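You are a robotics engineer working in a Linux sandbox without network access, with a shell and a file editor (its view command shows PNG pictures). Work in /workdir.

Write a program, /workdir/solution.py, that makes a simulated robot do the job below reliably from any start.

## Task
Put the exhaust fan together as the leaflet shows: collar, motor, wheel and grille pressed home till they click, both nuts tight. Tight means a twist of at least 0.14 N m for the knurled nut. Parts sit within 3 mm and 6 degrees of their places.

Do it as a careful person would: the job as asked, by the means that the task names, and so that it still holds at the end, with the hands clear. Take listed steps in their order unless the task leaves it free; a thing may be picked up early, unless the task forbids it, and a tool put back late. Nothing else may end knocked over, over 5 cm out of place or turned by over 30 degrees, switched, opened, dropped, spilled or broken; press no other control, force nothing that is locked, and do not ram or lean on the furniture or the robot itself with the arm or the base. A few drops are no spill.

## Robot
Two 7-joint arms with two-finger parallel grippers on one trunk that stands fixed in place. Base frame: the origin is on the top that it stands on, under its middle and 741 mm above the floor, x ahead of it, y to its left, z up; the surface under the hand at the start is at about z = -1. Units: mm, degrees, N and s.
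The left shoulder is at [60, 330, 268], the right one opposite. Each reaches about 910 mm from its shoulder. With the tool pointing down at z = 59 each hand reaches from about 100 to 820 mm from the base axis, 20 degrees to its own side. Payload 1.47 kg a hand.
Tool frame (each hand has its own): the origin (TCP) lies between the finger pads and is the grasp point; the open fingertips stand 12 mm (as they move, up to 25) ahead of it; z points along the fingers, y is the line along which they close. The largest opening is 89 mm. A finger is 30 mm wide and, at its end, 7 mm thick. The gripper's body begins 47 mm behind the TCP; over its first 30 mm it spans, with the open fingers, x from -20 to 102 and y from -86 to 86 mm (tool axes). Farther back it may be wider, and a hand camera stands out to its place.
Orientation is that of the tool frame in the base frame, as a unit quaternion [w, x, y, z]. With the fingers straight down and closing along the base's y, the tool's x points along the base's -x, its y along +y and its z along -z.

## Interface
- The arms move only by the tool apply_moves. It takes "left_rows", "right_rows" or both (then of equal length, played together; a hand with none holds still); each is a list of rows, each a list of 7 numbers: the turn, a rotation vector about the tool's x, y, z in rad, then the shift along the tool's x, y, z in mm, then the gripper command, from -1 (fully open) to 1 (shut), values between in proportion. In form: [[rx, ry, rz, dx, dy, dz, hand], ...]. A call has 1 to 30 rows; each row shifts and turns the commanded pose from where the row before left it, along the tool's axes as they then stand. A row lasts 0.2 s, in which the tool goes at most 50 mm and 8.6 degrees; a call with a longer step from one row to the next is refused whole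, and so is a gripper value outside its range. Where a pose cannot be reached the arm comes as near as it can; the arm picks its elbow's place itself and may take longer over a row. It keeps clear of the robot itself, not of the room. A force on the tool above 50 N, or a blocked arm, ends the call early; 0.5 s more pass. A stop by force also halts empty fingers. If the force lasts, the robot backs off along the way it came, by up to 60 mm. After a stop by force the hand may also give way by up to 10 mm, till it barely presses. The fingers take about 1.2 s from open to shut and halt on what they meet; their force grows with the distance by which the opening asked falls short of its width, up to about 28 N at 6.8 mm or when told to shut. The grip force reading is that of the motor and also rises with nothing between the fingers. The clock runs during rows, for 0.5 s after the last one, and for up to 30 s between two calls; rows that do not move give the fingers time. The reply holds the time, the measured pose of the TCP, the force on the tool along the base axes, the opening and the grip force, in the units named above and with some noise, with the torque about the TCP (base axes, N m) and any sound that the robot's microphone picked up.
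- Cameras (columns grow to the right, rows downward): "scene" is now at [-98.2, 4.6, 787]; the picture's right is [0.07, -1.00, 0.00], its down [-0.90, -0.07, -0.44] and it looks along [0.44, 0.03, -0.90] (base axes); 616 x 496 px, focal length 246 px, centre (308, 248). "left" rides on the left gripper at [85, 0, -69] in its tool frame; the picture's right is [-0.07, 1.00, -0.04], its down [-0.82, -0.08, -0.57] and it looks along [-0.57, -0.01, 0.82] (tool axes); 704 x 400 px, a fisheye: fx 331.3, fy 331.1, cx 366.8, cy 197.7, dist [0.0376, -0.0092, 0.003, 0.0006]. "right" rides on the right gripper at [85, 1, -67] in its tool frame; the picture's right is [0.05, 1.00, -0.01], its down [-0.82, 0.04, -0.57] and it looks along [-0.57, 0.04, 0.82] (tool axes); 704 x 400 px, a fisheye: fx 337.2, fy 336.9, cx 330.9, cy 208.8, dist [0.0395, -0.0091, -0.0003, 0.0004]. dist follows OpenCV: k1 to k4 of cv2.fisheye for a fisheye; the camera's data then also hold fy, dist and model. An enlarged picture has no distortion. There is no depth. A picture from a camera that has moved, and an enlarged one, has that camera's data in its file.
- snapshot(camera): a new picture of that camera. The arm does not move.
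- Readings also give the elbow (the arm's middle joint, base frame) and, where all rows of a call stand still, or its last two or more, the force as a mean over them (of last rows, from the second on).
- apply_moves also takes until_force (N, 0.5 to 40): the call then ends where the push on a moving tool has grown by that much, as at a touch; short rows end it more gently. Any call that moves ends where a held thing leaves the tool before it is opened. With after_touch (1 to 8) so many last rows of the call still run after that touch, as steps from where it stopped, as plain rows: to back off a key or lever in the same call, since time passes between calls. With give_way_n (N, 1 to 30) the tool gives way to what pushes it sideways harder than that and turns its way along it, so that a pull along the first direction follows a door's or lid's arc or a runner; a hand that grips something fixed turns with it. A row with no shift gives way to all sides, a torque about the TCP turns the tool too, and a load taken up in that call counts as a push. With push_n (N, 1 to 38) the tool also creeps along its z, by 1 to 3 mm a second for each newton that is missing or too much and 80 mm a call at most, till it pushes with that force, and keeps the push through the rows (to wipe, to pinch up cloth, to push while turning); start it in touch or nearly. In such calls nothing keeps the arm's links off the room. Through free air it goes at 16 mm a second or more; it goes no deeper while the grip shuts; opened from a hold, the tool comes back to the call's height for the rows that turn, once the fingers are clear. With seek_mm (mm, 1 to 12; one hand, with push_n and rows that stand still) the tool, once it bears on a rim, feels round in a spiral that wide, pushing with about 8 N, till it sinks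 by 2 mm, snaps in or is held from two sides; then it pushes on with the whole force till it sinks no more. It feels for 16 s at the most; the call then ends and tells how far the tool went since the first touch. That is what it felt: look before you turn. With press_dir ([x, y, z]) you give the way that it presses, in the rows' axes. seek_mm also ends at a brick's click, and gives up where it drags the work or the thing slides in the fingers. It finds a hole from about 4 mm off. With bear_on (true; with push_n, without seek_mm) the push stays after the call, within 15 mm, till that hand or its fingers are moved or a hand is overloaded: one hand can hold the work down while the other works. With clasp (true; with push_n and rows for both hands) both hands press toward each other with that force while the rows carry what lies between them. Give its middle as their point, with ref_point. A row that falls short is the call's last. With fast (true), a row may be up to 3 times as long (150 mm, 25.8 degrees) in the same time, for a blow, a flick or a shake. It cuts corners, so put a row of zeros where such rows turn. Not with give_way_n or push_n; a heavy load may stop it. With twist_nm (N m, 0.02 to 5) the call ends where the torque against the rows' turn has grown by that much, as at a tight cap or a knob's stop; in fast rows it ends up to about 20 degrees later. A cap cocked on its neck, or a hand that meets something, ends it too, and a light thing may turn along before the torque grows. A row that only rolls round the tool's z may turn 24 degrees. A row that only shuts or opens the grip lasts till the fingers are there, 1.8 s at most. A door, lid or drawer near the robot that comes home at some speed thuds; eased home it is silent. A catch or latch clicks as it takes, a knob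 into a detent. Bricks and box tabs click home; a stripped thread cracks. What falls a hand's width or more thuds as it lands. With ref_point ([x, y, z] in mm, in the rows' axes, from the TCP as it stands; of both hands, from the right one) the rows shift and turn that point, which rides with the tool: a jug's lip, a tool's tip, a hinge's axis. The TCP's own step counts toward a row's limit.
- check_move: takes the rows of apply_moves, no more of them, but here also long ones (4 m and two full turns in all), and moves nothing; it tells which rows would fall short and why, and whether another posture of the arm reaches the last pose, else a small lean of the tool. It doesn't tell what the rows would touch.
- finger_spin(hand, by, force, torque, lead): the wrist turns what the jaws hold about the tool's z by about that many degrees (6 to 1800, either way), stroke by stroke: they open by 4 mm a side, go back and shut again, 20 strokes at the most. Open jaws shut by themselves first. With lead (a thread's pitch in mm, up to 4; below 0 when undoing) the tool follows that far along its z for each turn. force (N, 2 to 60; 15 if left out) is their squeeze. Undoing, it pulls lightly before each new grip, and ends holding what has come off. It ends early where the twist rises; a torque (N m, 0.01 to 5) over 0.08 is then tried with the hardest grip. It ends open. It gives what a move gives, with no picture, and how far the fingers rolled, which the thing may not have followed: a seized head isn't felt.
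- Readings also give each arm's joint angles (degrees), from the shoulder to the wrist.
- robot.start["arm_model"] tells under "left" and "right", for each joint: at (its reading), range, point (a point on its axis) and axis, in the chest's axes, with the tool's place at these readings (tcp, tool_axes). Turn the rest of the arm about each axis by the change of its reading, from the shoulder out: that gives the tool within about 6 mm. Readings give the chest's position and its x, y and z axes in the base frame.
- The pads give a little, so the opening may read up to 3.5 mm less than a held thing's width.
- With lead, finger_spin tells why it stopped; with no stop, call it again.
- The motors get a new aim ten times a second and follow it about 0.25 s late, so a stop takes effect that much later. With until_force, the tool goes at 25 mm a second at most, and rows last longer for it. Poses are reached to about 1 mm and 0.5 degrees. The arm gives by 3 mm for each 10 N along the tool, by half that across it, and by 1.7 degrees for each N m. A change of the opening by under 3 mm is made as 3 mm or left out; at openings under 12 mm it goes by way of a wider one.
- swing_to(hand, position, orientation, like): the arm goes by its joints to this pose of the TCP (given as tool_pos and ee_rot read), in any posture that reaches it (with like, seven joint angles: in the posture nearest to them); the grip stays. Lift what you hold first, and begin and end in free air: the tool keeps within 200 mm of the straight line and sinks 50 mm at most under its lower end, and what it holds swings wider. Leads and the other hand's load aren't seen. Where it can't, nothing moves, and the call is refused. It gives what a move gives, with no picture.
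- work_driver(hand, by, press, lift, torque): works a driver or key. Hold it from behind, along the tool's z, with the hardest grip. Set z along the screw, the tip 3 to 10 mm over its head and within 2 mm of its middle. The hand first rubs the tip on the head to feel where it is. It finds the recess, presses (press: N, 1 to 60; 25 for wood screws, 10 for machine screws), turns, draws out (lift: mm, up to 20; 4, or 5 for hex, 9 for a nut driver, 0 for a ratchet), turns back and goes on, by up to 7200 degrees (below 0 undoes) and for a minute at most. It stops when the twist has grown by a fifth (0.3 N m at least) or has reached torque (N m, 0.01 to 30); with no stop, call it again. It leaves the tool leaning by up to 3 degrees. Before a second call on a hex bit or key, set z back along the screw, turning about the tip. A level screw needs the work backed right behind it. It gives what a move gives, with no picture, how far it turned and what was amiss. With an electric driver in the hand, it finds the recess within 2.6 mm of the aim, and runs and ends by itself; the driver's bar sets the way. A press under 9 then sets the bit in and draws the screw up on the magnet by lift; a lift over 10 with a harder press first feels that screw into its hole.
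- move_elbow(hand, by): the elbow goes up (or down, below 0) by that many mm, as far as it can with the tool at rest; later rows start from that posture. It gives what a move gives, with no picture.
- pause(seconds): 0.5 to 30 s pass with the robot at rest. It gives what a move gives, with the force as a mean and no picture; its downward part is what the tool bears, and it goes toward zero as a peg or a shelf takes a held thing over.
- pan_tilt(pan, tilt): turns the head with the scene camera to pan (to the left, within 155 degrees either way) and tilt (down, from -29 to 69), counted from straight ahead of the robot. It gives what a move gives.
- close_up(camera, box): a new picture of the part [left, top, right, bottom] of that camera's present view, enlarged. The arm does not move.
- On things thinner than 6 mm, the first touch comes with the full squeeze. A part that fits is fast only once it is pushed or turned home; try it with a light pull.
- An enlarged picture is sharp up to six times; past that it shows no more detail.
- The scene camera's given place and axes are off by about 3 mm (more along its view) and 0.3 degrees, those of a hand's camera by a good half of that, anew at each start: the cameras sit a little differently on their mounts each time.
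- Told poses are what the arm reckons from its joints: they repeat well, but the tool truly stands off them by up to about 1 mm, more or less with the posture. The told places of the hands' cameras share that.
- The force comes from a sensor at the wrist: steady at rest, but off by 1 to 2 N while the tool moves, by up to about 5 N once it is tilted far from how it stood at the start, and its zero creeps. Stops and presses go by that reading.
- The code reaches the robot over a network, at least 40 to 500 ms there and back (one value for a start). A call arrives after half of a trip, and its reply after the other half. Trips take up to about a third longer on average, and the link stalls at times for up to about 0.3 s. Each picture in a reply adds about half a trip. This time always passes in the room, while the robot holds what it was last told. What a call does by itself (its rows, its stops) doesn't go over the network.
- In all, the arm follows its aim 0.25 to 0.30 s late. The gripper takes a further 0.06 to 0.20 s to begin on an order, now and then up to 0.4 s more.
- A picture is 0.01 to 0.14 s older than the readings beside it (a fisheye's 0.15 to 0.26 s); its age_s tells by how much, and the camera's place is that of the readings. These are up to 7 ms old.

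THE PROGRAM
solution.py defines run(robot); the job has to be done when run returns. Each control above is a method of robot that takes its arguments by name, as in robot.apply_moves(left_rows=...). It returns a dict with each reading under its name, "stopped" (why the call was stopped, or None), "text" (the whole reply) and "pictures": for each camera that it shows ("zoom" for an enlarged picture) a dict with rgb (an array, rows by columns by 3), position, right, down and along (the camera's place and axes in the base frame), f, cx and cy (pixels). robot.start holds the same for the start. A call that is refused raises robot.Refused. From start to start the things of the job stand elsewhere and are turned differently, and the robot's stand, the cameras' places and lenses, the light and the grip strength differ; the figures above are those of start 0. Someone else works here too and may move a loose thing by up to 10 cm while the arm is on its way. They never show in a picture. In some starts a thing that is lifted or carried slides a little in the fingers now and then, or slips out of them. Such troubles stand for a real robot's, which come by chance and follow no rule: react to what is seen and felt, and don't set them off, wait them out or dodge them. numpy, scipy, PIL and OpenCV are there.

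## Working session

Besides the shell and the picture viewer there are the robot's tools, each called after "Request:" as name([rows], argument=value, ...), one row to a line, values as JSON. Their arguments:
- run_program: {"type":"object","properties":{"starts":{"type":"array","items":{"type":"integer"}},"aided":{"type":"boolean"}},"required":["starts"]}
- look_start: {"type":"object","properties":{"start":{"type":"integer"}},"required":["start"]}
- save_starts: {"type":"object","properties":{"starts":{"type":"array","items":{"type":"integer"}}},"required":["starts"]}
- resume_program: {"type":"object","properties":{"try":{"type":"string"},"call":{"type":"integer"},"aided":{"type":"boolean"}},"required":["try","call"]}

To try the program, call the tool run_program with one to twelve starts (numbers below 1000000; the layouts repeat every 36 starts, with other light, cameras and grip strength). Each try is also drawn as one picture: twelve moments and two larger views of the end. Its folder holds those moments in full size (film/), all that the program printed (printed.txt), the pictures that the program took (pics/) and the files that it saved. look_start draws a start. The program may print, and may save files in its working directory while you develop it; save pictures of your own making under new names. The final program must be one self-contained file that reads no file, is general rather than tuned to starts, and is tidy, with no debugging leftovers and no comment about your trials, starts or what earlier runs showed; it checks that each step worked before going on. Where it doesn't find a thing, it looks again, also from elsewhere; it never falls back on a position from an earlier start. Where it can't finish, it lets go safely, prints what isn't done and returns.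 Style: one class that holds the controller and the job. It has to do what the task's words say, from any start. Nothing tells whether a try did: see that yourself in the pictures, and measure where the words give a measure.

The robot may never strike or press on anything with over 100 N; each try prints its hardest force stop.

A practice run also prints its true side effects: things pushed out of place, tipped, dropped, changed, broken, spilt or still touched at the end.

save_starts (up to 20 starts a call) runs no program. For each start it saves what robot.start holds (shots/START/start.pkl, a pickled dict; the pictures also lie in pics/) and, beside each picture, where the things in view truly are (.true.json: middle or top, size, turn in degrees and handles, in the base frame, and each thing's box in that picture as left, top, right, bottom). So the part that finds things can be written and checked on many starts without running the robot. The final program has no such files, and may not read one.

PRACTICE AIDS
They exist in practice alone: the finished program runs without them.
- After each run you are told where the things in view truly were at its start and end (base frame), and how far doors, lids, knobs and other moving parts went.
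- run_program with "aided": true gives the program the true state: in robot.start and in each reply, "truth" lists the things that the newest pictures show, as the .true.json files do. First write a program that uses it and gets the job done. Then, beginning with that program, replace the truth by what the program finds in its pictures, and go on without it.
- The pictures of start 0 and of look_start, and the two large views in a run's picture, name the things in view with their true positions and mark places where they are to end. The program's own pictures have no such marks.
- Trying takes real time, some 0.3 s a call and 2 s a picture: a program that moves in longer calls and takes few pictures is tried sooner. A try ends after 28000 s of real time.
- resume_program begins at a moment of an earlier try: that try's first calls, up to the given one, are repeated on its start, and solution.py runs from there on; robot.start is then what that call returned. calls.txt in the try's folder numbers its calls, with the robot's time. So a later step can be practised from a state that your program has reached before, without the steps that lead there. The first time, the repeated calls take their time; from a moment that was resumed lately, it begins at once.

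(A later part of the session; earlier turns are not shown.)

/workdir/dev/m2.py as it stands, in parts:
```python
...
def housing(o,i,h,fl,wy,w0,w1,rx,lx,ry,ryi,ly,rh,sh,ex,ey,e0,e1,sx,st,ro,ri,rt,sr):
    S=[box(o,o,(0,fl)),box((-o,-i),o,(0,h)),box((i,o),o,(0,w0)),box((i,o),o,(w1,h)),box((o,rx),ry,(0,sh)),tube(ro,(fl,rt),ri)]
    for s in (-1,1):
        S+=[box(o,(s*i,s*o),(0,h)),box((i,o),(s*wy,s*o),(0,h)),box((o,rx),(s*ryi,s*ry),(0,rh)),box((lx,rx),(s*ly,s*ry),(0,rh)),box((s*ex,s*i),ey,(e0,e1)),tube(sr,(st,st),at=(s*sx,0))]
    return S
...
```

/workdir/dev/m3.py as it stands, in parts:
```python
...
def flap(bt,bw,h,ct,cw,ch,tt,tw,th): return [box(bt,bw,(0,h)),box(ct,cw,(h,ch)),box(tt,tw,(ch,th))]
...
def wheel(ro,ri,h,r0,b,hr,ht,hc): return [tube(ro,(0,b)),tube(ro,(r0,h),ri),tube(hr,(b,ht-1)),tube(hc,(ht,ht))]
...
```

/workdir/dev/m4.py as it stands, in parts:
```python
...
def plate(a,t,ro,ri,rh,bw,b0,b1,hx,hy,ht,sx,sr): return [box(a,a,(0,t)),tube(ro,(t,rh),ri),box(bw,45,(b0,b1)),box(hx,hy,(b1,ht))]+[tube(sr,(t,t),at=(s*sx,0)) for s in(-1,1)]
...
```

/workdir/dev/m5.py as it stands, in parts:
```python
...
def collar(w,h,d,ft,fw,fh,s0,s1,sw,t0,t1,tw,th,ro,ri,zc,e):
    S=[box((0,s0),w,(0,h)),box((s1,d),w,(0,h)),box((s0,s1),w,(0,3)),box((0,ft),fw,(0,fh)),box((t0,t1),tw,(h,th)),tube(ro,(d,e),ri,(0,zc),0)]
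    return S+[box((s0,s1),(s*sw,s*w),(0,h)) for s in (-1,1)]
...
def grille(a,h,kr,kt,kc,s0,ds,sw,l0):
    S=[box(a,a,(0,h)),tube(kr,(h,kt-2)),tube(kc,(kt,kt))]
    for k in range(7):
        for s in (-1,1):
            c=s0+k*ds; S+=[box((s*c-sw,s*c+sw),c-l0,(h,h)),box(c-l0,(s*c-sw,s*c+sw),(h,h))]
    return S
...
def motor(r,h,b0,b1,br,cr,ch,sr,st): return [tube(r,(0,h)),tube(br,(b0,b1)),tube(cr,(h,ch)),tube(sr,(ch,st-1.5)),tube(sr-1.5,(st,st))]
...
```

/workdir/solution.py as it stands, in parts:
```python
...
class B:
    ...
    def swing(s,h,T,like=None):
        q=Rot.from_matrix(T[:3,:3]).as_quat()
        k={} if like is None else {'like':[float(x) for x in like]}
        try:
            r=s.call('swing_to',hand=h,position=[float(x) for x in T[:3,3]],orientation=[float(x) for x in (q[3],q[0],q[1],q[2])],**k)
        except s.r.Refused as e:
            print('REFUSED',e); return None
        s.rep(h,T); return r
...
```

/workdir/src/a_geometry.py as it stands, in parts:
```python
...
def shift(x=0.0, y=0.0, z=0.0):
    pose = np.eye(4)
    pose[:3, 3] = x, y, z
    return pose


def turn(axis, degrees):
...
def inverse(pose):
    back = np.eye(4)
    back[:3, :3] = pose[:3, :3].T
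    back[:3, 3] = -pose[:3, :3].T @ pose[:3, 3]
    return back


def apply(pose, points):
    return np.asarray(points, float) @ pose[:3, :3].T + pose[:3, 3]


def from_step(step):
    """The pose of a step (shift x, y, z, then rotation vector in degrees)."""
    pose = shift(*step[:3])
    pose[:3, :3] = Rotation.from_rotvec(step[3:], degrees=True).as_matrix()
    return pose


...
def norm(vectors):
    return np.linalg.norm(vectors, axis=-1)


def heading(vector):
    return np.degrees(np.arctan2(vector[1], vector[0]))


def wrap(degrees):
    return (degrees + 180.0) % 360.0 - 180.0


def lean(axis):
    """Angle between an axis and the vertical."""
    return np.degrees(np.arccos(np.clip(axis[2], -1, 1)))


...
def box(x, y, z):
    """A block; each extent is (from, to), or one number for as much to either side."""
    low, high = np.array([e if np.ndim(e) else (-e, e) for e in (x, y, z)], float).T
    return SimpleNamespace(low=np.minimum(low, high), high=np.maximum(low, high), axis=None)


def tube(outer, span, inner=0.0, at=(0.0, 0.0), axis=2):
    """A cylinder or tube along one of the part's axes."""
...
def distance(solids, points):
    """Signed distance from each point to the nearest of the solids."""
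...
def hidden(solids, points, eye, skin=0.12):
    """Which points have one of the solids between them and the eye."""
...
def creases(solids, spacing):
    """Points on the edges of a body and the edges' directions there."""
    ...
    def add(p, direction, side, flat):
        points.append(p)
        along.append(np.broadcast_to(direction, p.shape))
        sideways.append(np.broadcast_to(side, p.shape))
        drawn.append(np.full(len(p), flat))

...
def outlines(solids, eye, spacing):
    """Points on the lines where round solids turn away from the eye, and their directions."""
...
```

```bash
cd /workdir; cat $(ls -d runs/* | tail -1)/printed.txt | head -36
```

```text
3.9 left [379.6 250.  250. ] err [-0.4  0.   0. ] [ 0.23  0.   -0.11] F [0.1, -0.1, -0.1] w 88.8 0.0 q [ 13. -28.   1. 140.   0.  68.  14.] None []
   pause 5.7 [-0.3 -0.1  0.2] [0.23 0.   0.  ]
   pause 7.5 [-0.3 -0.1  0.1] [0.23 0.   0.  ]
(0, 0, 0, 0, 0, 0) 1 0 {} 8.5 [-0.3 -0.1  0.1] [0.23 0.   0.  ]
(0, 0, 0, 0, 0, 0) 1 0 {} 9.6 [-0.3 -0.1  0.1] [0.23 0.   0.  ]
(0, 0, 0, 0, 0, 0) 1 0 {} 10.6 [-0.3 -0.1  0.1] [0.23 0.   0.  ]
(0, 0, 0, 0.3, 0, 0) 1 0 {} 11.6 [-0.3 -0.1  0.1] [0.23 0.   0.  ]
(0, 0, 0, 0.3, 0, 0) 1 0 {} 12.6 [ 1.  -0.3  0.2] [0.23 0.   0.  ]
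(0, 0, 0, 0.3, 0, 0) 1 0 {} 13.7 [ 0.9 -0.3  0.1] [0.23 0.   0.  ]
(0, 0, 0, 0.3, 0, 0) 1 0 {} 14.7 [ 0.9 -0.3  0.1] [0.23 0.   0.  ]
(0, 0, 0, 0.3, 0, 0) 1 0 {} 15.7 [ 1.9 -0.6  0. ] [0.23 0.   0.  ]
   pause 17.5 [ 1.9 -0.6  0. ] [0.23 0.   0.  ]
(0, 0, 0, -0.3, 0, 0) 1 0 {} 18.5 [ 0.7 -0.3  0. ] [0.23 0.   0.  ]
(0, 0, 0, -0.3, 0, 0) 1 0 {} 19.5 [ 0.7 -0.3  0. ] [0.23 0.   0.  ]
(0, 0, 0, -0.3, 0, 0) 1 0 {} 20.6 [ 0.7 -0.3  0. ] [0.23 0.   0.  ]
(0, 0, 0, -0.3, 0, 0) 1 0 {} 21.6 [ 0.7 -0.3  0. ] [0.23 0.   0.  ]
(0, 0, 0, -0.3, 0, 0) 1 0 {} 22.6 [-0.3 -0.1 -0.1] [0.23 0.   0.  ]
   pause 24.4 [-0.3 -0.1  0. ] [0.23 0.   0.  ]
(0, 0, 0, 0, 0.5, 0) 1 0 {} 25.4 [-0.3 -0.1  0. ] [0.23 0.   0.  ]
(0, 0, 0, 0, 0.5, 0) 1 0 {} 26.5 [-0.5 -1.1 -0.3] [0.23 0.   0.  ]
(0, 0, 0, 0, 0.5, 0) 1 0 {} 27.5 [-0.5 -1.  -0.3] [0.23 0.   0.  ]
(0, 0, 0, 0, -0.5, 0) 1 0 {} 28.5 [-0.5 -1.  -0.3] [0.23 0.   0.  ]
(0, 0, 0, 0, -0.5, 0) 1 0 {} 29.5 [-0.5 -1.  -0.3] [0.23 0.   0.  ]
(0, 0, 0, 0, -0.5, 0) 1 0 {} 30.5 [-0.2  0.  -0.1] [0.23 0.   0.  ]
(0, 0, 0, 0, 0, 40) 2 0 {} 31.7 [ -0.5  -0.2 -80.3] [ 0.23 -0.23 -0.  ]
   pause 33.5 [ -0.5  -0.2 -80.1] [0.23 0.   0.  ]
(0, 0, 0, 0, 0, 0) 1 0 {} 34.5 [ -0.5  -0.2 -80.1] [0.23 0.   0.  ]
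   pause 36.3 [ -0.5  -0.2 -80.1] [0.23 0.   0.  ]
(0, 0, 0, 0, 0, 2) 2 0 {} 37.5 [ -0.4  -0.1 -84. ] [0.23 0.   0.  ]
(0, 0, 0, 0, 0, 2) 2 0 {} 38.7 [ -0.3  -0.2 -88.2] [0.23 0.   0.  ]
(0, 0, 0, 0, 0, 2) 2 0 {} 40.0 [ -0.1  -0.2 -91.8] [ 0.23 -0.11 -0.  ]
(0, 0, 0, 0, 0, 2) 2 0 {} 41.2 [  0.1  -0.4 -96.4] [0.23 0.   0.  ]
   pause 43.0 [  0.1  -0.3 -96.2] [0.23 0.   0.  ]
(0, 0, 0, 0, 0, 2) 5 0 {'until_force': 5} 44.8 [  -0.7   -0.2 -105.8] [0.23 0.   0.  ]
   pause 46.6 [  -0.3   -0.2 -105.6] [0.23 0.   0.  ]
(0, 0, 0, 0, 0, -2) 13 0 {} 50.0 [  0.   -0.3 -80.4] [0.23 0.   0.  ]
```

```bash
cd /workdir
cat > src/b_parts.py <<'E'


# ---------------------------------------------------------------- the things of the job

def skin_points(solids, spacing):
    """Points all over the outside of the solids."""
    clouds = []
    for s in solids:
        ticks = [np.linspace(a, b, int(np.ceil((b - a) / spacing)) + 1) for a, b in zip(s.low, s.high)]
        grid = np.stack(np.meshgrid(*ticks), -1).reshape(-1, 3)
        grid = grid[((grid == s.low) | (grid == s.high)).any(1)]
        if s.axis is not None:
            radial = grid[:, s.across] - s.at
            grid[:, s.across] = s.at + radial * s.outer / np.maximum(norm(radial), s.outer)[:, None]
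        clouds.append(grid)
    return np.concatenate(clouds)


def shape(solids, spacing, repeat=360, rests=(), marks=(), hull=None, light=(-9, 9), warmth=(-9, 9)):
    """What a thing looks like and how it can lie.

    repeat is the turn about z after which it looks the same (0: round), rests are its other ways of
    lying, hull is the room it takes, light and warmth bound its log brightness and log red-to-blue
    ratio against the mat.
    """
    hull = hull or solids
    skin = skin_points(hull, 6 * spacing)
    standing = []
    for rest in (np.eye(4), *rests):
        low, high = apply(rest, skin).min(0), apply(rest, skin).max(0)
        standing.append(shift(*-(low + high)[:2] / 2, -low[2]) @ rest)
    points, along = creases([*solids, *marks], spacing)
    middle = (skin.min(0) + skin.max(0)) / 2
    return SimpleNamespace(solids=solids, hull=hull, skin=skin, points=points, along=along, spacing=spacing,
                           repeat=repeat, rests=standing, middle=middle, radius=norm(skin - middle).max(),
                           light=light, warmth=warmth)


SIDES = (-1, 1)
STUD = 79.0
SHAPES = {
    'housing': shape(
        [box(95, 95, (0, 3)), box((-95, -92), 95, (0, 95)), box((92, 95), 32, (0, 12)), box((92, 95), 32, (72, 95)),
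         box((95, 103.5), 49, (0, 2.5)), tube(30.7, (3, 13), 27.3)]
        + [solid for s in SIDES for solid in (
            box(92, (92 * s, 95 * s), (0, 95)), box((92, 95), (32 * s, 95 * s), (0, 95)),
            box((95, 103.5), (45.7 * s, 49.1 * s), (0, 59)), box((100.2, 103.5), (40.5 * s, 45.7 * s), (0, 59)),
            box((68.2 * s, 92 * s), 12.9, (92, 95)), tube(3, (95, 106.5), at=(STUD * s, 0)))],
        3.0, light=(-1.0, 1.2), warmth=(0.0, 0.8)),
    'collar': shape(
        [box((0, 19.6), 38.9, (0, 78)), box((24.4, 46), 38.9, (0, 78)), box((19.6, 24.4), 34.8, (0, 4)),
         box((38.2, 45.8), 17.9, (78, 99.7)), tube(37.9, (46, 68), 34.3, at=(0, 39), axis=0)]
        + [solid for s in SIDES for solid in (
            box((19.6, 24.4), (34.8 * s, 38.9 * s), (0, 78)), box((0, 3.8), (38.9 * s, 45 * s), (0, 78)))],
        1.5, rests=[turn('y', -90), turn('y', 90)], light=(-3, -0.1), warmth=(-0.1, 0.7)),
    'flap': shape(
        [box(1.5, 34, (0, 66)), box(4.8, 37.8, (66.2, 69.8)), box(3.8, 15.8, (69.8, 87.8))],
        1.5, 180, rests=[turn('y', 87)], warmth=(0.6, 9)),
    'block': shape(
        [box(24.8, 39.8, (0, 8))] + [box((2.3 * s, 14 * s), 39.8, (8, 35.6)) for s in SIDES],
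        2.0, 180, warmth=(0.4, 9)),
    'motor': shape(
        [tube(26.5, (0, 28)), tube(7, (28, 31)), tube(4, (31, 55))],
        1.0, 0, rests=[turn('y', 90)], light=(-2.5, 0.25), warmth=(0.08, 1.2)),
    'wheel': shape(
        [tube(56, (0, 2)), tube(56, (37, 40), 47), tube(12, (2, 45.5))],
        2.0, 0, hull=[tube(56, (0, 2)), tube(56, (0, 40), 45), tube(12, (2, 46))],
        light=(-0.7, 1.5), warmth=(0.15, 1.2)),
    'plate': shape(
        [box(95, 95, (0, 2)), tube(45.8, (2, 7), 41.6), box(8, 44, (2, 7)), box(6.7, 19.7, (7, 22.4))],
        2.5, 180, marks=[tube(3.85, (2, 2), at=(STUD * s, 0)) for s in SIDES],
        light=(-0.4, 1.5), warmth=(0.03, 0.8)),
    'nut': shape(
        [tube(11.5, (0, 17), 3.3)],
        0.8, 0, rests=[turn('y', 90)], warmth=(-9, -0.22)),
    'grille': shape(
        [box(99.8, 99.8, (0, 38)), tube(18, (38, 55))],
        3.0, 90, marks=[louvre for s in SIDES for c in range(32, 87, 9) for louvre in (
            box((c * s - 2, c * s + 2), c - 7, (38, 38)), box(c - 7, (c * s - 2, c * s + 2), (38, 38)))],
        light=(-0.2, 1.8), warmth=(0.03, 0.9)),
    'leaflet': shape(
        [box(210, (0, 297), (-4, 0))],
        6.0, rests=[turn('x', 60)],
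        marks=[box(202, (v, v), (0, 0)) for v in (8, 95, 181, 268)] + [box(0, (8, 268), (0, 0))]
        + [box((101 * s, 101 * s), (95, 268), (0, 0)) for s in SIDES],
        light=(-0.2, 1.8), warmth=(0.03, 0.9)),
}
LEAFLET_STAND = [box(212, (-2, 196), (0, 8))] + [box(212, (25 * i, 160), (0, 44 * i)) for i in range(1, 7)]


def shape_of(name):
    return SHAPES[name.split()[0]]
E
cat > src/c_vision.py <<'E'


# ---------------------------------------------------------------- pictures

def camera_pose(picture):
    pose = shift(*picture['position'])
    pose[:3, :3] = Rotation.from_matrix(np.array([picture[k] for k in ('right', 'down', 'along')]).T).as_matrix()
    return pose


def lens_pixels(lens, points):
    """Where points, given in a camera's own axes, lie in its plain picture."""
    sideways = np.maximum(norm(points[:, :2]), 1e-9)
    angle = np.minimum(np.arctan2(sideways, points[:, 2]), 1.3)
    if lens.get('model') == 'fisheye':
        radius = angle * np.polyval([*lens['dist'][::-1], 1], angle ** 2)
    else:
        radius = np.tan(angle)
    return np.array([lens['cx'], lens['cy']]) + lens['f'] * points[:, :2] * (radius / sideways)[:, None]


def slopes(image):
    return [cv2.Sobel(image, cv2.CV_32F, *order, scale=1 / 8) for order in ((1, 0), (0, 1))]


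def edge_field(dx, dy, faint):
    """Edge directions as doubled-angle vectors, of length near 1 on edges well above the faint level."""
    xx, yy, xy = (np.einsum('ijk,ijk->ij', a, b) for a, b in ((dx, dx), (dy, dy), (dx, dy)))
    strongest = cv2.dilate(xx + yy, np.ones((3, 3), np.uint8))
    return np.dstack([xx - yy, 2 * xy]) / (strongest + np.float32(faint ** 2))[..., None]


def doubled(normals):
    return np.stack([normals[:, 0] ** 2 - normals[:, 1] ** 2, 2 * normals[:, 0] * normals[:, 1]], 1)


def make_view(picture, mount, robot_bodies):
    """An undistorted picture, made ready for matching."""
    image = cv2.GaussianBlur(16 * np.sqrt(picture['rgb'].astype(np.float32) + 20), (0, 0), 0.9)
    dx, dy = slopes(image)
    faint = max(2.5 * float(np.median(np.hypot(norm(dx[::4, ::4]), norm(dy[::4, ::4])))), 1.2)
    return SimpleNamespace(rgb=picture['rgb'], image=image, dx=dx, dy=dy, faint=min(faint, 4.0),
                           field=edge_field(dx, dy, 1.5 * min(faint, 4.0)), pose=camera_pose(picture) @ mount,
                           f=picture['f'], centre=np.array([picture['cx'], picture['cy']]) - 0.5,
                           size=np.array(image.shape[1::-1]), robot=robot_bodies)


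def project(view, points):
    local = apply(inverse(view.pose), points)
    return view.centre + view.f * local[..., :2] / np.maximum(local[..., 2:], 1.0)


def in_frame(view, pixels, border=3):
    return ((pixels >= border) & (pixels <= view.size - 1 - border)).all(-1)


def sample(image, pixels):
    return cv2.remap(image, pixels.astype(np.float32), None, cv2.INTER_LINEAR, borderMode=cv2.BORDER_REPLICATE)


def in_sight(points, eye, bodies):
    """Which points the eye sees past the bodies, each of them (solids, pose)."""
    seen = np.ones(len(points), bool)
    for solids, pose in bodies:
        back = inverse(pose)
        seen[seen] = ~hidden(solids, apply(back, points[seen]), apply(back, eye))
    return seen


def seen_edges(part, pose, view, others):
    """The part's edge points and directions that the view can show, and their share of those facing it."""
    eye = apply(inverse(pose), view.pose[:3, 3])
    rims, rims_along = outlines(part.solids, eye, part.spacing)
    points, along = np.r_[part.points, rims], np.r_[part.along, rims_along]
    facing = ~hidden(part.solids, points, eye) & (norm(np.cross(along, eye - points)) > 0.15 * norm(eye - points))
    points, along = points[facing], along[facing]
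    placed = apply(pose, points)
    seen = in_frame(view, project(view, placed))
    seen[seen] = in_sight(placed[seen], view.pose[:3, 3], [*view.robot, *others])
    return points[seen], along[seen], seen.mean()


def edge_pixels(view, pose, frame, points, along):
    """Pixels and normals of edge points, and how the pixels move with a step of the frame."""
    placed = apply(pose, points)
    pixels = project(view, placed)
    tangents = project(view, apply(pose, points + 0.1 * along)) - pixels
    normals = tangents[:, ::-1] * [1, -1] / np.maximum(norm(tangents), 1e-9)[:, None]
    axes = frame[:3, :3].T
    motions = [*axes, *(np.radians(np.cross(axis, placed - frame[:3, 3])) for axis in axes)]
    return pixels, normals, np.stack([project(view, placed + 0.01 * m) - pixels for m in motions], -1) * 100


def edge_offsets(view, pixels, normals, width):
    """How far along the normals the picture's edges lie, and how sure each is, from 0 to 1."""
    steps = np.arange(-int(2.5 * width) - 2, int(2.5 * width) + 3)
    grid = pixels[:, None] + steps[:, None] * normals[:, None]
    dx, dy = sample(view.dx, grid), sample(view.dy, grid)
    nx, ny = normals.T[:, :, None, None]
    across, lengthwise = norm(dx * nx + dy * ny), norm(dx * ny - dy * nx)[:, 1:-1]
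    before, here, after = across[:, :-2], across[:, 1:-1], across[:, 2:]
    peak = (here > before) & (here >= after) & (here > 1.8 * lengthwise)
    offsets = steps[1:-1] + peak * 0.5 * (before - after) / np.minimum(before - 2 * here + after, -1e-6)
    weights = peak * here ** 4 / (here ** 4 + view.faint ** 4) * np.exp(-0.5 * (offsets / width) ** 2)
    return (weights ** 2 * offsets).sum(1) / ((weights ** 2).sum(1) + 1e-12), weights.max(1)


def fit(part, pose, views, spread, others=(), frame=None):
    """Lays the part's edges onto the pictures' edges.

    spread says how far off the pose may be, along and about the frame's axes. The result holds the
    pose, the share of the part in view (seen) and the share of that which met an edge (score).
    """
    frame = shift(*apply(pose, part.middle)) if frame is None else frame
    local, spread, step = inverse(frame) @ pose, np.asarray(spread, float), np.zeros(6)
    random = np.random.default_rng(0)

    def sightings():
        found = [(view, view.f / max(apply(inverse(view.pose) @ pose, part.middle)[2], 50),
                  *seen_edges(part, frame @ from_step(step) @ local, view, others)) for view in views]
        return [entry for entry in found if len(entry[2]) >= 12]

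    shown = sightings()
    if not shown:
        return SimpleNamespace(pose=pose, score=0.0, seen=0.0)
    stride = max(1, sum(len(entry[2]) for entry in shown) // 200)
    rough = [(view, scale, *edge_pixels(view, pose, frame, points[::stride], along[::stride]))
             for view, scale, points, along, _ in shown]
    effect = np.sqrt(np.concatenate([(motion ** 2).sum(1) / scale ** 2 for _, scale, _, _, motion in rough]).mean(0))
    trials = np.r_[[step], random.uniform(-2, 2, (2000, 6)) * spread]
    for blur in np.geomspace(max(0.4 * (spread * effect).max(), 0.8), 0.5, 5):
        merit = 0.0
        for view, scale, pixels, normals, motion in rough:
            size = 2 * max(1, round(blur * scale)) + 1
            field = cv2.blur(cv2.blur(view.field, (size, size)), (size, size))
            moved = pixels + (trials @ motion.reshape(-1, 6).T).reshape(len(trials), -1, 2)
            merit = merit + np.einsum('tnk,nk->t', sample(field, moved), doubled(normals))
        best = trials[np.argsort(-merit)[:25]]
        jitter = random.normal(size=(1000, 6)) * np.minimum(0.7 * blur / (effect + 1e-6), 0.5 * spread)
        trials = np.r_[best, np.clip(np.repeat(best, 40, 0) + jitter, -2.2 * spread, 2.2 * spread)]
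    step = best[0]
    for widths in ((1.2, 0.8, 0.6), (0.5, 0.4, 0.3, 0.3, 0.45)):
        shown = sightings()
        if not shown:
            return SimpleNamespace(pose=pose, score=0.0, seen=0.0)
        for width in widths:
            now = frame @ from_step(step)
            firmness, pull, sure = np.diag(spread ** -2), -step / spread ** 2, []
            for view, scale, points, along, _ in shown:
                pixels, normals, motion = edge_pixels(view, now @ local, now, points, along)
                window = max(width * scale, 0.6 + 1.2 * width)
                offsets, weights = edge_offsets(view, pixels, normals, window)
                rows = np.einsum('nk,nkj->nj', normals, motion) / (2 * window)
                firmness = firmness + rows.T @ (rows * weights[:, None])
                pull = pull + rows.T @ (weights * offsets) / (2 * window)
                sure.append(weights)
            step = step + np.linalg.solve(firmness, pull)
    return SimpleNamespace(pose=frame @ from_step(step) @ local, score=float(np.concatenate(sure).mean()),
                           seen=min(1.0, sum(entry[4] for entry in shown)))


def tones(colours):
    """Log brightness and log red-to-blue ratio."""
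    logs = np.log(colours.reshape(-1, 3) + 10.0)
    return logs.mean(1), logs[:, 0] - logs[:, 2]


def has_colour(part, pose, views):
    """Whether the pictures show the part's colour there, measured against the mat around it."""
    view = max(views, key=lambda v: in_frame(v, project(v, apply(pose, part.skin))).sum())
    middle = project(view, apply(pose, part.middle))
    inside = middle + 0.85 * (project(view, apply(pose, part.skin)) - middle)
    angle = np.linspace(0, 2 * np.pi, 60)
    ring = np.stack([np.cos(angle), np.sin(angle)], 1) * norm(inside - middle).max()
    around = middle + np.r_[1.3 * ring, 1.7 * ring, 2.2 * ring]
    inside, around = inside[in_frame(view, inside)], around[in_frame(view, around)]
    if min(len(inside), len(around)) < 10:
        return False
    light, warmth = np.median(tones(sample(view.rgb, inside[None])), axis=1)
    mat_light, mat_warmth = tones(sample(view.rgb, around[None]))
    mat = mat_warmth <= np.percentile(mat_warmth, 40)
    return (part.light[0] < light - np.median(mat_light[mat]) < part.light[1]
            and part.warmth[0] < warmth - np.median(mat_warmth[mat]) < part.warmth[1])


def make_plan(views, table, low, high, cell=1.25):
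    """The edges of views that were all taken from one place, as seen from above on the table's plane."""
    eye = views[0].pose[:3, 3]
    grid = np.stack(np.meshgrid(np.arange(low[0], high[0], cell), np.arange(low[1], high[1], cell), [table]), -1)
    field = np.zeros((*grid.shape[:2], 2), np.float32)
    for view in views:
        pixels = project(view, grid[:, :, 0])
        covered = in_frame(view, pixels)
        coarser = max(cell * view.f / (eye[2] - table), 1.0)
        image = cv2.GaussianBlur(view.image, (0, 0), 0.35 * coarser)
        field[covered] = edge_field(*slopes(sample(image, pixels)), 1.5 * view.faint * np.sqrt(coarser))[covered]
    return SimpleNamespace(views=views, field=field, eye=eye, table=table, low=np.array(low, float),
                           high=np.array(high, float), cell=cell)


def likely_poses(part, rest, plan, count):
    """The poses on the table at which the part's level edges meet the plan's edges best."""
    points, along = apply(rest, part.points), part.along @ rest[:3, :3].T
    eyes = [apply(inverse(rest) @ turn('z', a), [400, 0, 800]) for a in range(20, 360, 90)]
    use = (np.abs(along[:, 2]) < 0.1) & (sum(~hidden(part.solids, part.points, eye) for eye in eyes) >= 3)
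    points, directions = points[use], -doubled(along[use, :2])
    levels = np.round(points[:, 2] / 8)
    extent = norm(points[:, :2]).max()
    cell = float(np.clip(extent / 24, 1.5, 6))
    half = int(extent / cell) + 2
    size = tuple(int(n) for n in (plan.high - plan.low) / cell)
    smooth = cv2.GaussianBlur(plan.field, (0, 0), 0.6 * cell / plan.cell)
    layers = []
    for level in np.unique(levels):
        if np.mean(levels == level) > 0.04:
            grow = (plan.eye[2] - plan.table) / (plan.eye[2] - plan.table - points[levels == level, 2].mean())
            corner = plan.eye[:2] + grow * (plan.low - half * cell - plan.eye[:2]) - plan.low
            layers.append((levels == level, cv2.warpAffine(
                smooth, np.c_[np.eye(2) * grow * cell, corner] / plan.cell, (size[0] + 2 * half, size[1] + 2 * half),
                flags=cv2.INTER_LINEAR | cv2.WARP_INVERSE_MAP)))
    repeat = part.repeat if rest[2, 2] > 0.99 else 360
    best, best_yaw = np.full(size[::-1], -np.inf, np.float32), np.zeros(size[::-1], np.float32)
    for yaw in np.linspace(0, repeat, int(np.radians(repeat) * extent / (1.8 * cell)) + 1, endpoint=False):
        column, row = np.round(apply(turn('z', yaw), points)[:, :2] / cell).astype(int).T + half
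        turned = directions @ turn('z', 2 * yaw)[:2, :2].T
        merit = 0.0
        for chosen, layer in layers:
            pattern = np.zeros((2 * half + 1, 2 * half + 1, 2), np.float32)
            np.add.at(pattern, (row[chosen], column[chosen]), turned[chosen])
            merit = merit + cv2.matchTemplate(layer, pattern, cv2.TM_CCORR)
        best_yaw[merit > best] = yaw
        best = np.maximum(best, merit)
    rows, columns = np.nonzero((best == cv2.dilate(best, np.ones((7, 7), np.uint8))) & (best > 0.03 * len(points)))
    order = np.argsort(-best[rows, columns])[:count]
    return [shift(*(plan.low + cell * np.array([c, r])), plan.table) @ turn('z', best_yaw[r, c]) @ rest
            for r, c in zip(rows[order], columns[order])]
E
cat > src/d_arm.py <<'E'


# ---------------------------------------------------------------- the robot's body

FULL_OPENING = 89.0


def fingertip(width):
    """How far the fingertips stand ahead of the TCP at this opening."""
    return np.sqrt(55.0 ** 2 - (width / 2 - 9.0) ** 2) - 30.0


def finger_solids(width):
    tip, inner = fingertip(width), width / 2
    return [solid for s in SIDES for solid in (
        box(15, (s * inner, s * (inner + 7.5)), (tip - 22, tip)),
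        box(15, (s * inner, s * (inner + 13)), (tip - 38, tip - 22)))]


def palm_solids(width):
    """The finger joints, the gripper's body and the camera on its bracket."""
    tip, inner = fingertip(width), width / 2
    return [box(21, 42, (-77, -47)), box(38, 52, (-150, -77)), box((66, 104), 20, (-100, -50)),
            box((38, 95), 12, (-150, -100))] + [solid for s in SIDES for solid in (
                box(15, (s * inner, s * (inner + 25)), (tip - 52, tip - 38)),
                box(17, (s * 20, s * max(inner + 42, 58)), (-95, tip - 52)))]


def limb(start, end, radius):
    """A cylinder from one point to another, as (solids, pose)."""
    length = norm(end - start)
    pose = shift(*start) @ turn('z', heading(end - start)) @ turn('y', lean((end - start) / length))
    return [tube(radius, (-0.7 * radius, length + 0.7 * radius))], pose


def make_arm(model, chest):
    tool = shift(*model['tcp'])
    tool[:3, :3] = Rotation.from_matrix(np.transpose(model['tool_axes'])).as_matrix()
    axes = np.array(model['axis']) @ chest[:3, :3].T
    low, high = np.array(model['range']).T
    points = apply(chest, model['point'])
    return SimpleNamespace(at=np.array(model['at']), points=points, axes=axes / norm(axes)[:, None],
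                           tool=chest @ tool, low=low, high=high, shoulder=points[0], sense=np.sign(axes[0, 2]))


def forward(arm, angles):
    """Tool poses, joint points and joint axes for rows of joint angles."""
    moved = np.tile(np.eye(4), (len(angles), 1, 1))
    points, axes = [], []
    for point, axis, change in zip(arm.points, arm.axes, np.radians(angles - arm.at).T):
        points.append(moved[:, :3, :3] @ point + moved[:, :3, 3])
        axes.append(moved[:, :3, :3] @ axis)
        twist = np.zeros((4, 4))
        twist[:3, :3] = [[0, -axis[2], axis[1]], [axis[2], 0, -axis[0]], [-axis[1], axis[0], 0]]
        twist[:3, 3] = -twist[:3, :3] @ point
        moved = moved @ (np.eye(4) + np.sin(change)[:, None, None] * twist
                         + (1 - np.cos(change))[:, None, None] * (twist @ twist))
    return moved @ arm.tool, np.stack(points, 1), np.stack(axes, 1)


def elbow_up(arm, poses):
    """First guesses of joint angles: the arm in an upright plane through the wrist."""
    reach = poses[:, :3, 3] - 247 * poses[:, :3, 2] - arm.shoulder
    bearing = heading(reach.T)
    yaw = np.degrees(np.arctan2(poses[:, 1, 0] + poses[:, 0, 1], poses[:, 0, 0] - poses[:, 1, 1]))
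    angles = np.tile([0.0, -10, 0, 120, 0, 70, 0], (len(poses), 1))
    angles[:, 0], angles[:, 6] = arm.sense * bearing, arm.sense * wrap(bearing - yaw)
    return angles


def solve(arm, poses, start=None):
    """Joint angles for tool poses, near the given ones, and which of the poses they reach."""
    poses = np.asarray(poses)
    angles = elbow_up(arm, poses) if start is None else np.array(np.broadcast_to(start, (len(poses), 7)), float)
    low, high = np.maximum(arm.low + 3, [-180, -100, -180, 30, -180, -180, -180]), arm.high - 3
    ease = np.array([1, 1, 0.25, 1, 1, 1, 1])
    busy = np.arange(len(poses))
    for _ in range(45):
        tools, points, axes = forward(arm, angles[busy])
        miss = np.c_[(poses[busy, :3, 3] - tools[:, :3, 3]) / 300,
                     Rotation.from_matrix(poses[busy, :3, :3] @ tools[:, :3, :3].transpose(0, 2, 1)).as_rotvec()]
        effect = np.concatenate([np.cross(axes, tools[:, None, :3, 3] - points) / 300, axes], 2) * ease[:, None]
        left = np.abs(miss).max(1) > 5e-4
        busy, miss, effect = busy[left], miss[left], effect[left]
        if not len(busy):
            break
        change = ease * (effect @ np.linalg.solve(effect.transpose(0, 2, 1) @ effect + 5e-4 * np.eye(6),
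                                                  miss[..., None]))[..., 0]
        change *= np.minimum(1, 0.35 / np.abs(change).max(1, keepdims=True))
        angles[busy] = np.clip(angles[busy] + np.degrees(change), low, high)
    return angles, ~np.isin(np.arange(len(poses)), busy)


def strain(arm, angles):
    """A cost for postures that are near a joint's end, near full stretch or twisted."""
    room = np.minimum(angles - arm.low, arm.high - angles)
    near_end = (np.maximum(0, 1 - room / [25, 25, 25, 14, 25, 25, 35]) ** 2).sum(-1)
    return (6 * near_end + 3 * np.maximum(0, 1 - (angles[..., 3] - 28) / 30) ** 2
            + (angles[..., 2] / 60) ** 2 + 0.3 * (angles[..., 6] / 175) ** 2)


def skeleton(points, axes):
    """The arm's links as (start, end, radius), from rows of joint points and axes."""
    def foot(of, joint):
        return points[:, joint] + axes[:, joint] * ((points[:, of] - points[:, joint]) * axes[:, joint]).sum(1)[:, None]

    return [(points[:, 0], points[:, 2], 62), (points[:, 3], foot(3, 4), 68), (foot(3, 4), points[:, 4], 52),
            (points[:, 4], foot(4, 6), 58), (foot(4, 6), points[:, 6], 42)]


def clearance(bodies, points, radii=0.0, enough=60.0):
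    """The least gap between each row of balls and the bodies; gaps beyond enough count as enough."""
    radii = np.broadcast_to(radii, points.shape[:-1])
    gaps = np.full(points.shape[:-1], enough)
    for solids, pose in bodies:
        local = apply(inverse(pose), points)
        low, high = np.min([s.low for s in solids], 0), np.max([s.high for s in solids], 0)
        near = np.maximum(low - local, local - high).max(-1) < radii + gaps
        gaps[near] = np.minimum(gaps[near], distance(solids, local[near]) - radii[near])
    return gaps.min(-1)
E
cat src/a_geometry.py src/b_parts.py src/c_vision.py src/d_arm.py > dev/lib.py
cat dev/lib.py > solution.py; cat >> solution.py <<'E'
import pickle
def run(robot):
    st=robot.start; chest=shift(*st['chest position']); rec=dict(start={k:v for k,v in st.items() if k!='pictures'},pics=[])
    for h,s in (('left',1),('right',-1)):
        arm=make_arm(st['arm_model'][h],chest)
        T=shift(*arm.shoulder[:2],560)@turn('z',20*s)@shift(340)@turn('x',180)
        q,ok=solve(arm,[T]); x,y,z,w=Rotation.from_matrix(T[:3,:3]).as_quat()
        try: r=robot.swing_to(hand=h,position=T[:3,3].tolist(),orientation=[w,x,y,z],like=q[0].tolist()); print(r['clock'],r[h+'_joint angles'],q.round(),r['stopped'])
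        except robot.Refused as e: print('REF',e)
    r=robot.pan_tilt(pan=0,tilt=62); r=robot.pause(seconds=.5); rec['state']=r
    p=robot.snapshot(camera='scene')['pictures']['scene']
    uv=lens_pixels(p,apply(inverse(camera_pose(p)),[[-130,-600,0],[-130,600,0],[150,-680,80],[150,680,80],[1030,0,50],[760,0,270]]))
    lo,hi=np.maximum(uv.min(0),0),np.minimum(uv.max(0),[616,496]); print(lo,hi)
    for i in range(3):
        for j in range(2):
            a=lo+(hi-lo)*[i/3,j/2]-3; b=lo+(hi-lo)*[(i+1)/3,(j+1)/2]+3
            robot.close_up(camera='scene',box=[int(v) for v in np.clip([*a,*b],0,[616,496,616,496])])
    for h in ('left','right'): robot.close_up(camera=h,box=[150,10,550,390])
    pickle.dump(rec,open('rec.pkl','wb'))
E
```

```text
(no output)
```

Request:
run_program(starts=[3,4,6,16,34,32,14,20], aided=true)

```text
start 3: the program ran to its end; ended at 10 s after 13 calls; force stops 0; side effects: none; picture: runs/008_start3/film.png
truly, at the start (base frame, mm): fan housing middle [174.0, 97.0, 46.0], turned 80.0 degrees; damper flap middle [255.0, -284.0, 44.0], turned -72.0 degrees; inlet plate middle [527.0, -207.0, 4.0], turned 128.0 degrees; duct collar middle [55.0, 473.0, 26.0], turned 68.0 degrees; fan motor middle [311.0, 338.0, 20.0], turned -50.0 degrees; blower wheel middle [171.0, -142.0, 15.0], turned 170.0 degrees; knurled nut middle [348.0, 57.0, 1.0], turned 5.0 degrees; knurled nut middle [399.0, 190.0, 1.0], turned 48.0 degrees; fan grille middle [288.0, 566.0, 20.0], turned 75.0 degrees; leaflet middle [609.0, 242.0, 125.0], turned -87.0 degrees
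truly, at the end (base frame, mm): fan housing middle [174.0, 97.0, 46.0], turned 80.0 degrees; damper flap middle [255.0, -284.0, 44.0], turned -72.0 degrees; inlet plate middle [527.0, -207.0, 4.0], turned 128.0 degrees; duct collar middle [55.0, 473.0, 26.0], turned 68.0 degrees; fan motor middle [311.0, 338.0, 20.0], turned -50.0 degrees; blower wheel middle [171.0, -142.0, 15.0], turned 170.0 degrees; knurled nut middle [348.0, 57.0, 1.0], turned 5.0 degrees; knurled nut middle [399.0, 190.0, 1.0], turned 48.0 degrees; fan grille middle [288.0, 566.0, 20.0], turned 75.0 degrees
3.6 [-25.5, -8.6, 4.3, 68.0, 0.8, 120.5, -0.8] [[-20.  -8.  -0.  68.  -0. 121.  -0.]] None
7.1 [-20.2, -8.8, 0.1, 68.3, 0.1, 120.4, 0.3] [[-20.  -9.  -0.  68.  -0. 121.  -0.]] None
[75.93028688 96.93253408] [540.39007194 396.99128636]

start 4: the program ran to its end; ended at 16 s after 13 calls; force stops 0; side effects: none; picture: runs/008_start4/film.png
truly, at the start (base frame, mm): fan housing middle [271.0, 55.0, 52.0], turned 6.0 degrees; damper flap middle [221.0, -374.0, 50.0], turned -84.0 degrees; inlet plate middle [466.0, -188.0, 10.0], turned 10.0 degrees; duct collar middle [66.0, 201.0, 32.0], turned 119.0 degrees; fan motor middle [494.0, 152.0, 26.0], turned 75.0 degrees; blower wheel middle [512.0, 15.0, 21.0], turned -109.0 degrees; knurled nut middle [255.0, -258.0, 7.0], turned 152.0 degrees; knurled nut middle [277.0, -96.0, 7.0], turned -126.0 degrees; fan grille middle [335.0, 322.0, 26.0], turned -90.0 degrees; leaflet middle [686.0, 57.0, 131.0], turned -85.0 degrees; slotted block middle [221.0, -375.0, 16.0], turned -84.0 degrees
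truly, at the end (base frame, mm): fan housing middle [271.0, 55.0, 52.0], turned 6.0 degrees; damper flap middle [221.0, -374.0, 50.0], turned -84.0 degrees; inlet plate middle [466.0, -188.0, 10.0], turned 10.0 degrees; duct collar middle [66.0, 201.0, 32.0], turned 119.0 degrees; fan motor middle [494.0, 152.0, 26.0], turned 75.0 degrees; blower wheel middle [512.0, 15.0, 21.0], turned -109.0 degrees; knurled nut middle [255.0, -258.0, 7.0], turned 152.0 degrees; knurled nut middle [277.0, -96.0, 7.0], turned -126.0 degrees; fan grille middle [335.0, 322.0, 26.0], turned -90.0 degrees
3.7 [-19.0, -8.6, -0.9, 67.9, -0.1, 120.5, 0.2] [[-20.  -8.  -0.  68.   0. 121.  -0.]] None
7.5 [-19.2, -8.8, -0.6, 68.3, -0.2, 120.3, 0.3] [[-20.  -8.   0.  68.  -0. 121.   0.]] None
[ 89.8232581  105.62908416] [525.80509333 387.41193326]

start 6: the program ran to its end; ended at 12 s after 13 calls; force stops 0; side effects: none; picture: runs/008_start6/film.png
truly, at the start (base frame, mm): fan housing middle [275.0, -98.0, 54.0], turned -89.0 degrees; damper flap middle [213.0, -586.0, 52.0], turned -110.0 degrees; inlet plate middle [486.0, -493.0, 12.0], turned -109.0 degrees; duct collar middle [447.0, -190.0, 34.0], turned -11.0 degrees; fan motor middle [67.0, -117.0, 28.0], turned -40.0 degrees; blower wheel middle [-43.0, 170.0, 23.0], turned 11.0 degrees; knurled nut middle [44.0, -189.0, 9.0], turned 22.0 degrees; knurled nut middle [372.0, -333.0, 9.0], turned -177.0 degrees; fan grille middle [295.0, 183.0, 28.0], turned 92.0 degrees; slotted block middle [213.0, -587.0, 18.0], turned -110.0 degrees; leaflet middle [614.0, -133.0, 133.0], turned -81.0 degrees
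truly, at the end (base frame, mm): fan housing middle [275.0, -98.0, 54.0], turned -89.0 degrees; damper flap middle [213.0, -586.0, 52.0], turned -110.0 degrees; inlet plate middle [486.0, -493.0, 12.0], turned -109.0 degrees; duct collar middle [447.0, -190.0, 34.0], turned -11.0 degrees; fan motor middle [67.0, -117.0, 28.0], turned -40.0 degrees; blower wheel middle [-43.0, 170.0, 23.0], turned 11.0 degrees; knurled nut middle [44.0, -189.0, 9.0], turned 22.0 degrees; knurled nut middle [372.0, -333.0, 9.0], turned -177.0 degrees; fan grille middle [295.0, 183.0, 28.0], turned 92.0 degrees
3.3 [-19.1, -8.7, -0.9, 68.0, 0.1, 120.4, 0.1] [[-20.  -8.  -0.  68.   0. 121.   0.]] None
7.0 [-22.8, -8.6, 2.2, 67.9, 0.6, 120.5, -0.7] [[-20.  -9.   0.  68.  -0. 121.   0.]] None
[20.26561544 60.61400101] [596.19841951 432.66692217]

start 16: the program ran to its end; ended at 13 s after 13 calls; force stops 0; side effects: none; picture: runs/008_start16/film.png
truly, at the start (base frame, mm): fan housing middle [667.0, 52.0, 44.0], turned -96.0 degrees; damper flap middle [177.0, 158.0, 43.0], turned 126.0 degrees; inlet plate middle [178.0, -74.0, 2.0], turned -82.0 degrees; duct collar middle [316.0, 172.0, 25.0], turned 119.0 degrees; fan motor middle [686.0, -134.0, 19.0], turned 174.0 degrees; blower wheel middle [865.0, 276.0, 14.0], turned 158.0 degrees; knurled nut middle [366.0, 34.0, -1.0], turned -75.0 degrees; knurled nut middle [500.0, 86.0, -1.0], turned -55.0 degrees; fan grille middle [911.0, -136.0, 19.0], turned 175.0 degrees; leaflet middle [535.0, -332.0, 123.0], turned 178.0 degrees; slotted block middle [176.0, 159.0, 9.0], turned 126.0 degrees
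truly, at the end (base frame, mm): fan housing middle [667.0, 52.0, 44.0], turned -96.0 degrees; damper flap middle [177.0, 158.0, 43.0], turned 126.0 degrees; inlet plate middle [178.0, -74.0, 2.0], turned -82.0 degrees; duct collar middle [316.0, 172.0, 25.0], turned 119.0 degrees; fan motor middle [686.0, -134.0, 19.0], turned 174.0 degrees; blower wheel middle [865.0, 276.0, 14.0], turned 158.0 degrees; knurled nut middle [366.0, 34.0, -1.0], turned -75.0 degrees; knurled nut middle [500.0, 86.0, -1.0], turned -55.0 degrees; fan grille middle [911.0, -136.0, 19.0], turned 175.0 degrees
3.8 [-14.2, -8.3, -4.6, 67.5, -0.9, 120.9, 0.8] [[-20.  -9.  -0.  68.  -0. 121.  -0.]] None
7.5 [-17.3, -8.5, -2.2, 67.8, -0.4, 120.6, 0.3] [[-20.  -9.  -0.  68.   0. 121.  -0.]] None
[29.42594479 67.95592077] [586.86772132 427.90216403]

start 34: the program ran to its end; ended at 11 s after 13 calls; force stops 0; side effects: none; picture: runs/008_start34/film.png
truly, at the start (base frame, mm): fan housing middle [525.0, 120.0, 47.0], turned -126.0 degrees; damper flap middle [102.0, 146.0, 45.0], turned -175.0 degrees; inlet plate middle [256.0, -14.0, 5.0], turned -11.0 degrees; duct collar middle [852.0, 50.0, 27.0], turned 77.0 degrees; fan motor middle [598.0, -139.0, 21.0], turned -17.0 degrees; blower wheel middle [469.0, -119.0, 16.0], turned -34.0 degrees; knurled nut middle [310.0, 140.0, 2.0], turned -137.0 degrees; knurled nut middle [110.0, -105.0, 2.0], turned 38.0 degrees; fan grille middle [822.0, -171.0, 21.0], turned -119.0 degrees; leaflet middle [437.0, -370.0, 126.0], turned 175.0 degrees; slotted block middle [101.0, 146.0, 11.0], turned -175.0 degrees
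truly, at the end (base frame, mm): fan housing middle [525.0, 120.0, 47.0], turned -126.0 degrees; damper flap middle [102.0, 146.0, 45.0], turned -175.0 degrees; inlet plate middle [256.0, -14.0, 5.0], turned -11.0 degrees; duct collar middle [852.0, 50.0, 27.0], turned 77.0 degrees; fan motor middle [598.0, -139.0, 21.0], turned -17.0 degrees; blower wheel middle [469.0, -119.0, 16.0], turned -34.0 degrees; knurled nut middle [310.0, 140.0, 2.0], turned -137.0 degrees; knurled nut middle [110.0, -105.0, 2.0], turned 38.0 degrees; fan grille middle [822.0, -171.0, 21.0], turned -119.0 degrees
3.6 [-18.1, -8.5, -1.5, 67.9, -0.3, 120.6, 0.4] [[-20.  -9.   0.  68.   0. 121.   0.]] None
7.3 [-16.9, -8.4, -2.7, 67.6, -0.2, 120.8, 0.3] [[-20.  -8.  -0.  68.  -0. 121.  -0.]] None
[30.49985254 68.57799142] [584.78360786 426.75098413]

start 32: the program ran to its end; ended at 15 s after 13 calls; force stops 0; side effects: none; picture: runs/008_start32/film.png
truly, at the start (base frame, mm): fan housing middle [369.0, 127.0, 45.0], turned -93.0 degrees; damper flap middle [190.0, -275.0, 44.0], turned -122.0 degrees; inlet plate middle [412.0, -167.0, 3.0], turned -94.0 degrees; duct collar middle [149.0, 500.0, 26.0], turned 147.0 degrees; fan motor middle [104.0, 202.0, 20.0], turned -132.0 degrees; blower wheel middle [187.0, -73.0, 15.0], turned 1.0 degrees; knurled nut middle [226.0, 374.0, 0.0], turned -30.0 degrees; knurled nut middle [207.0, 193.0, 0.0], turned -102.0 degrees; fan grille middle [453.0, 490.0, 20.0], turned -159.0 degrees; leaflet middle [649.0, 79.0, 124.0], turned -97.0 degrees
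truly, at the end (base frame, mm): fan housing middle [369.0, 127.0, 45.0], turned -93.0 degrees; damper flap middle [190.0, -275.0, 44.0], turned -122.0 degrees; inlet plate middle [412.0, -167.0, 3.0], turned -94.0 degrees; duct collar middle [149.0, 500.0, 26.0], turned 147.0 degrees; fan motor middle [104.0, 202.0, 20.0], turned -132.0 degrees; blower wheel middle [187.0, -73.0, 15.0], turned 1.0 degrees; knurled nut middle [226.0, 374.0, 0.0], turned -30.0 degrees; knurled nut middle [207.0, 193.0, 0.0], turned -102.0 degrees; fan grille middle [453.0, 490.0, 20.0], turned -159.0 degrees
3.9 [-23.3, -8.5, 2.7, 67.7, 0.5, 120.7, -0.4] [[-20.  -8.   0.  68.  -0. 121.   0.]] None
7.6 [-17.0, -8.5, -2.5, 67.9, -0.4, 120.6, 0.4] [[-20.  -8.   0.  68.   0. 121.  -0.]] None
[15.4634398  58.58760746] [600.1656154  436.17356552]

start 14: the program ran to its end; ended at 11 s after 13 calls; force stops 0; side effects: none; picture: runs/008_start14/film.png
truly, at the start (base frame, mm): fan housing middle [-306.0, 85.0, 51.0], turned -14.0 degrees; damper flap middle [-117.0, 548.0, 50.0], turned 104.0 degrees; inlet plate middle [-360.0, 549.0, 9.0], turned 18.0 degrees; duct collar middle [-8.0, 458.0, 32.0], turned 165.0 degrees; fan motor middle [17.0, 228.0, 26.0], turned 56.0 degrees; blower wheel middle [-114.0, -155.0, 21.0], turned 169.0 degrees; knurled nut middle [-158.0, 184.0, 6.0], turned 125.0 degrees; knurled nut middle [-108.0, 297.0, 6.0], turned -116.0 degrees; fan grille middle [-427.0, -161.0, 26.0], turned 12.0 degrees
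truly, at the end (base frame, mm): fan housing middle [-306.0, 85.0, 51.0], turned -14.0 degrees; damper flap middle [-117.0, 548.0, 50.0], turned 104.0 degrees; inlet plate middle [-360.0, 549.0, 9.0], turned 18.0 degrees; duct collar middle [-8.0, 458.0, 32.0], turned 165.0 degrees; fan motor middle [17.0, 228.0, 26.0], turned 56.0 degrees; blower wheel middle [-114.0, -155.0, 21.0], turned 169.0 degrees; knurled nut middle [-158.0, 184.0, 6.0], turned 125.0 degrees; knurled nut middle [-108.0, 297.0, 6.0], turned -116.0 degrees; fan grille middle [-427.0, -161.0, 26.0], turned 12.0 degrees
3.8 [-18.5, -8.6, -1.3, 68.0, -0.1, 120.6, 0.2] [[-20.  -8.   0.  68.   0. 121.   0.]] None
7.3 [-18.7, -8.3, -1.1, 67.5, 0.0, 120.9, 0.2] [[-20.  -8.  -0.  68.   0. 121.  -0.]] None
[119.0173548  125.26909381] [497.54849495 369.95389984]

start 20: the program ran to its end; ended at 12 s after 13 calls; force stops 0; side effects: none; picture: runs/008_start20/film.png
truly, at the start (base frame, mm): fan housing middle [275.0, -65.0, 52.0], turned -82.0 degrees; damper flap middle [296.0, -486.0, 50.0], turned -48.0 degrees; inlet plate middle [516.0, -458.0, 10.0], turned -113.0 degrees; duct collar middle [239.0, -312.0, 32.0], turned 87.0 degrees; fan motor middle [467.0, 88.0, 26.0], turned -31.0 degrees; blower wheel middle [162.0, 184.0, 21.0], turned 25.0 degrees; knurled nut middle [260.0, -400.0, 7.0], turned -156.0 degrees; knurled nut middle [22.0, -230.0, 7.0], turned 64.0 degrees; fan grille middle [449.0, 274.0, 26.0], turned 176.0 degrees; leaflet middle [683.0, -74.0, 131.0], turned -89.0 degrees; slotted block middle [297.0, -487.0, 16.0], turned -48.0 degrees
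truly, at the end (base frame, mm): fan housing middle [275.0, -65.0, 52.0], turned -82.0 degrees; damper flap middle [296.0, -486.0, 50.0], turned -48.0 degrees; inlet plate middle [516.0, -458.0, 10.0], turned -113.0 degrees; duct collar middle [239.0, -312.0, 32.0], turned 87.0 degrees; fan motor middle [467.0, 88.0, 26.0], turned -31.0 degrees; blower wheel middle [162.0, 184.0, 21.0], turned 25.0 degrees; knurled nut middle [260.0, -400.0, 7.0], turned -156.0 degrees; knurled nut middle [22.0, -230.0, 7.0], turned 64.0 degrees; fan grille middle [449.0, 274.0, 26.0], turned 176.0 degrees
3.7 [-15.5, -8.6, -3.7, 67.9, -0.6, 120.5, 0.5] [[-20.  -8.  -0.  68.  -0. 121.  -0.]] None
7.4 [-16.9, -8.6, -2.7, 68.0, -0.2, 120.5, 0.5] [[-20.  -8.  -0.  68.   0. 121.   0.]] None
[59.22952979 85.78594881] [556.60874721 407.04007381]
```

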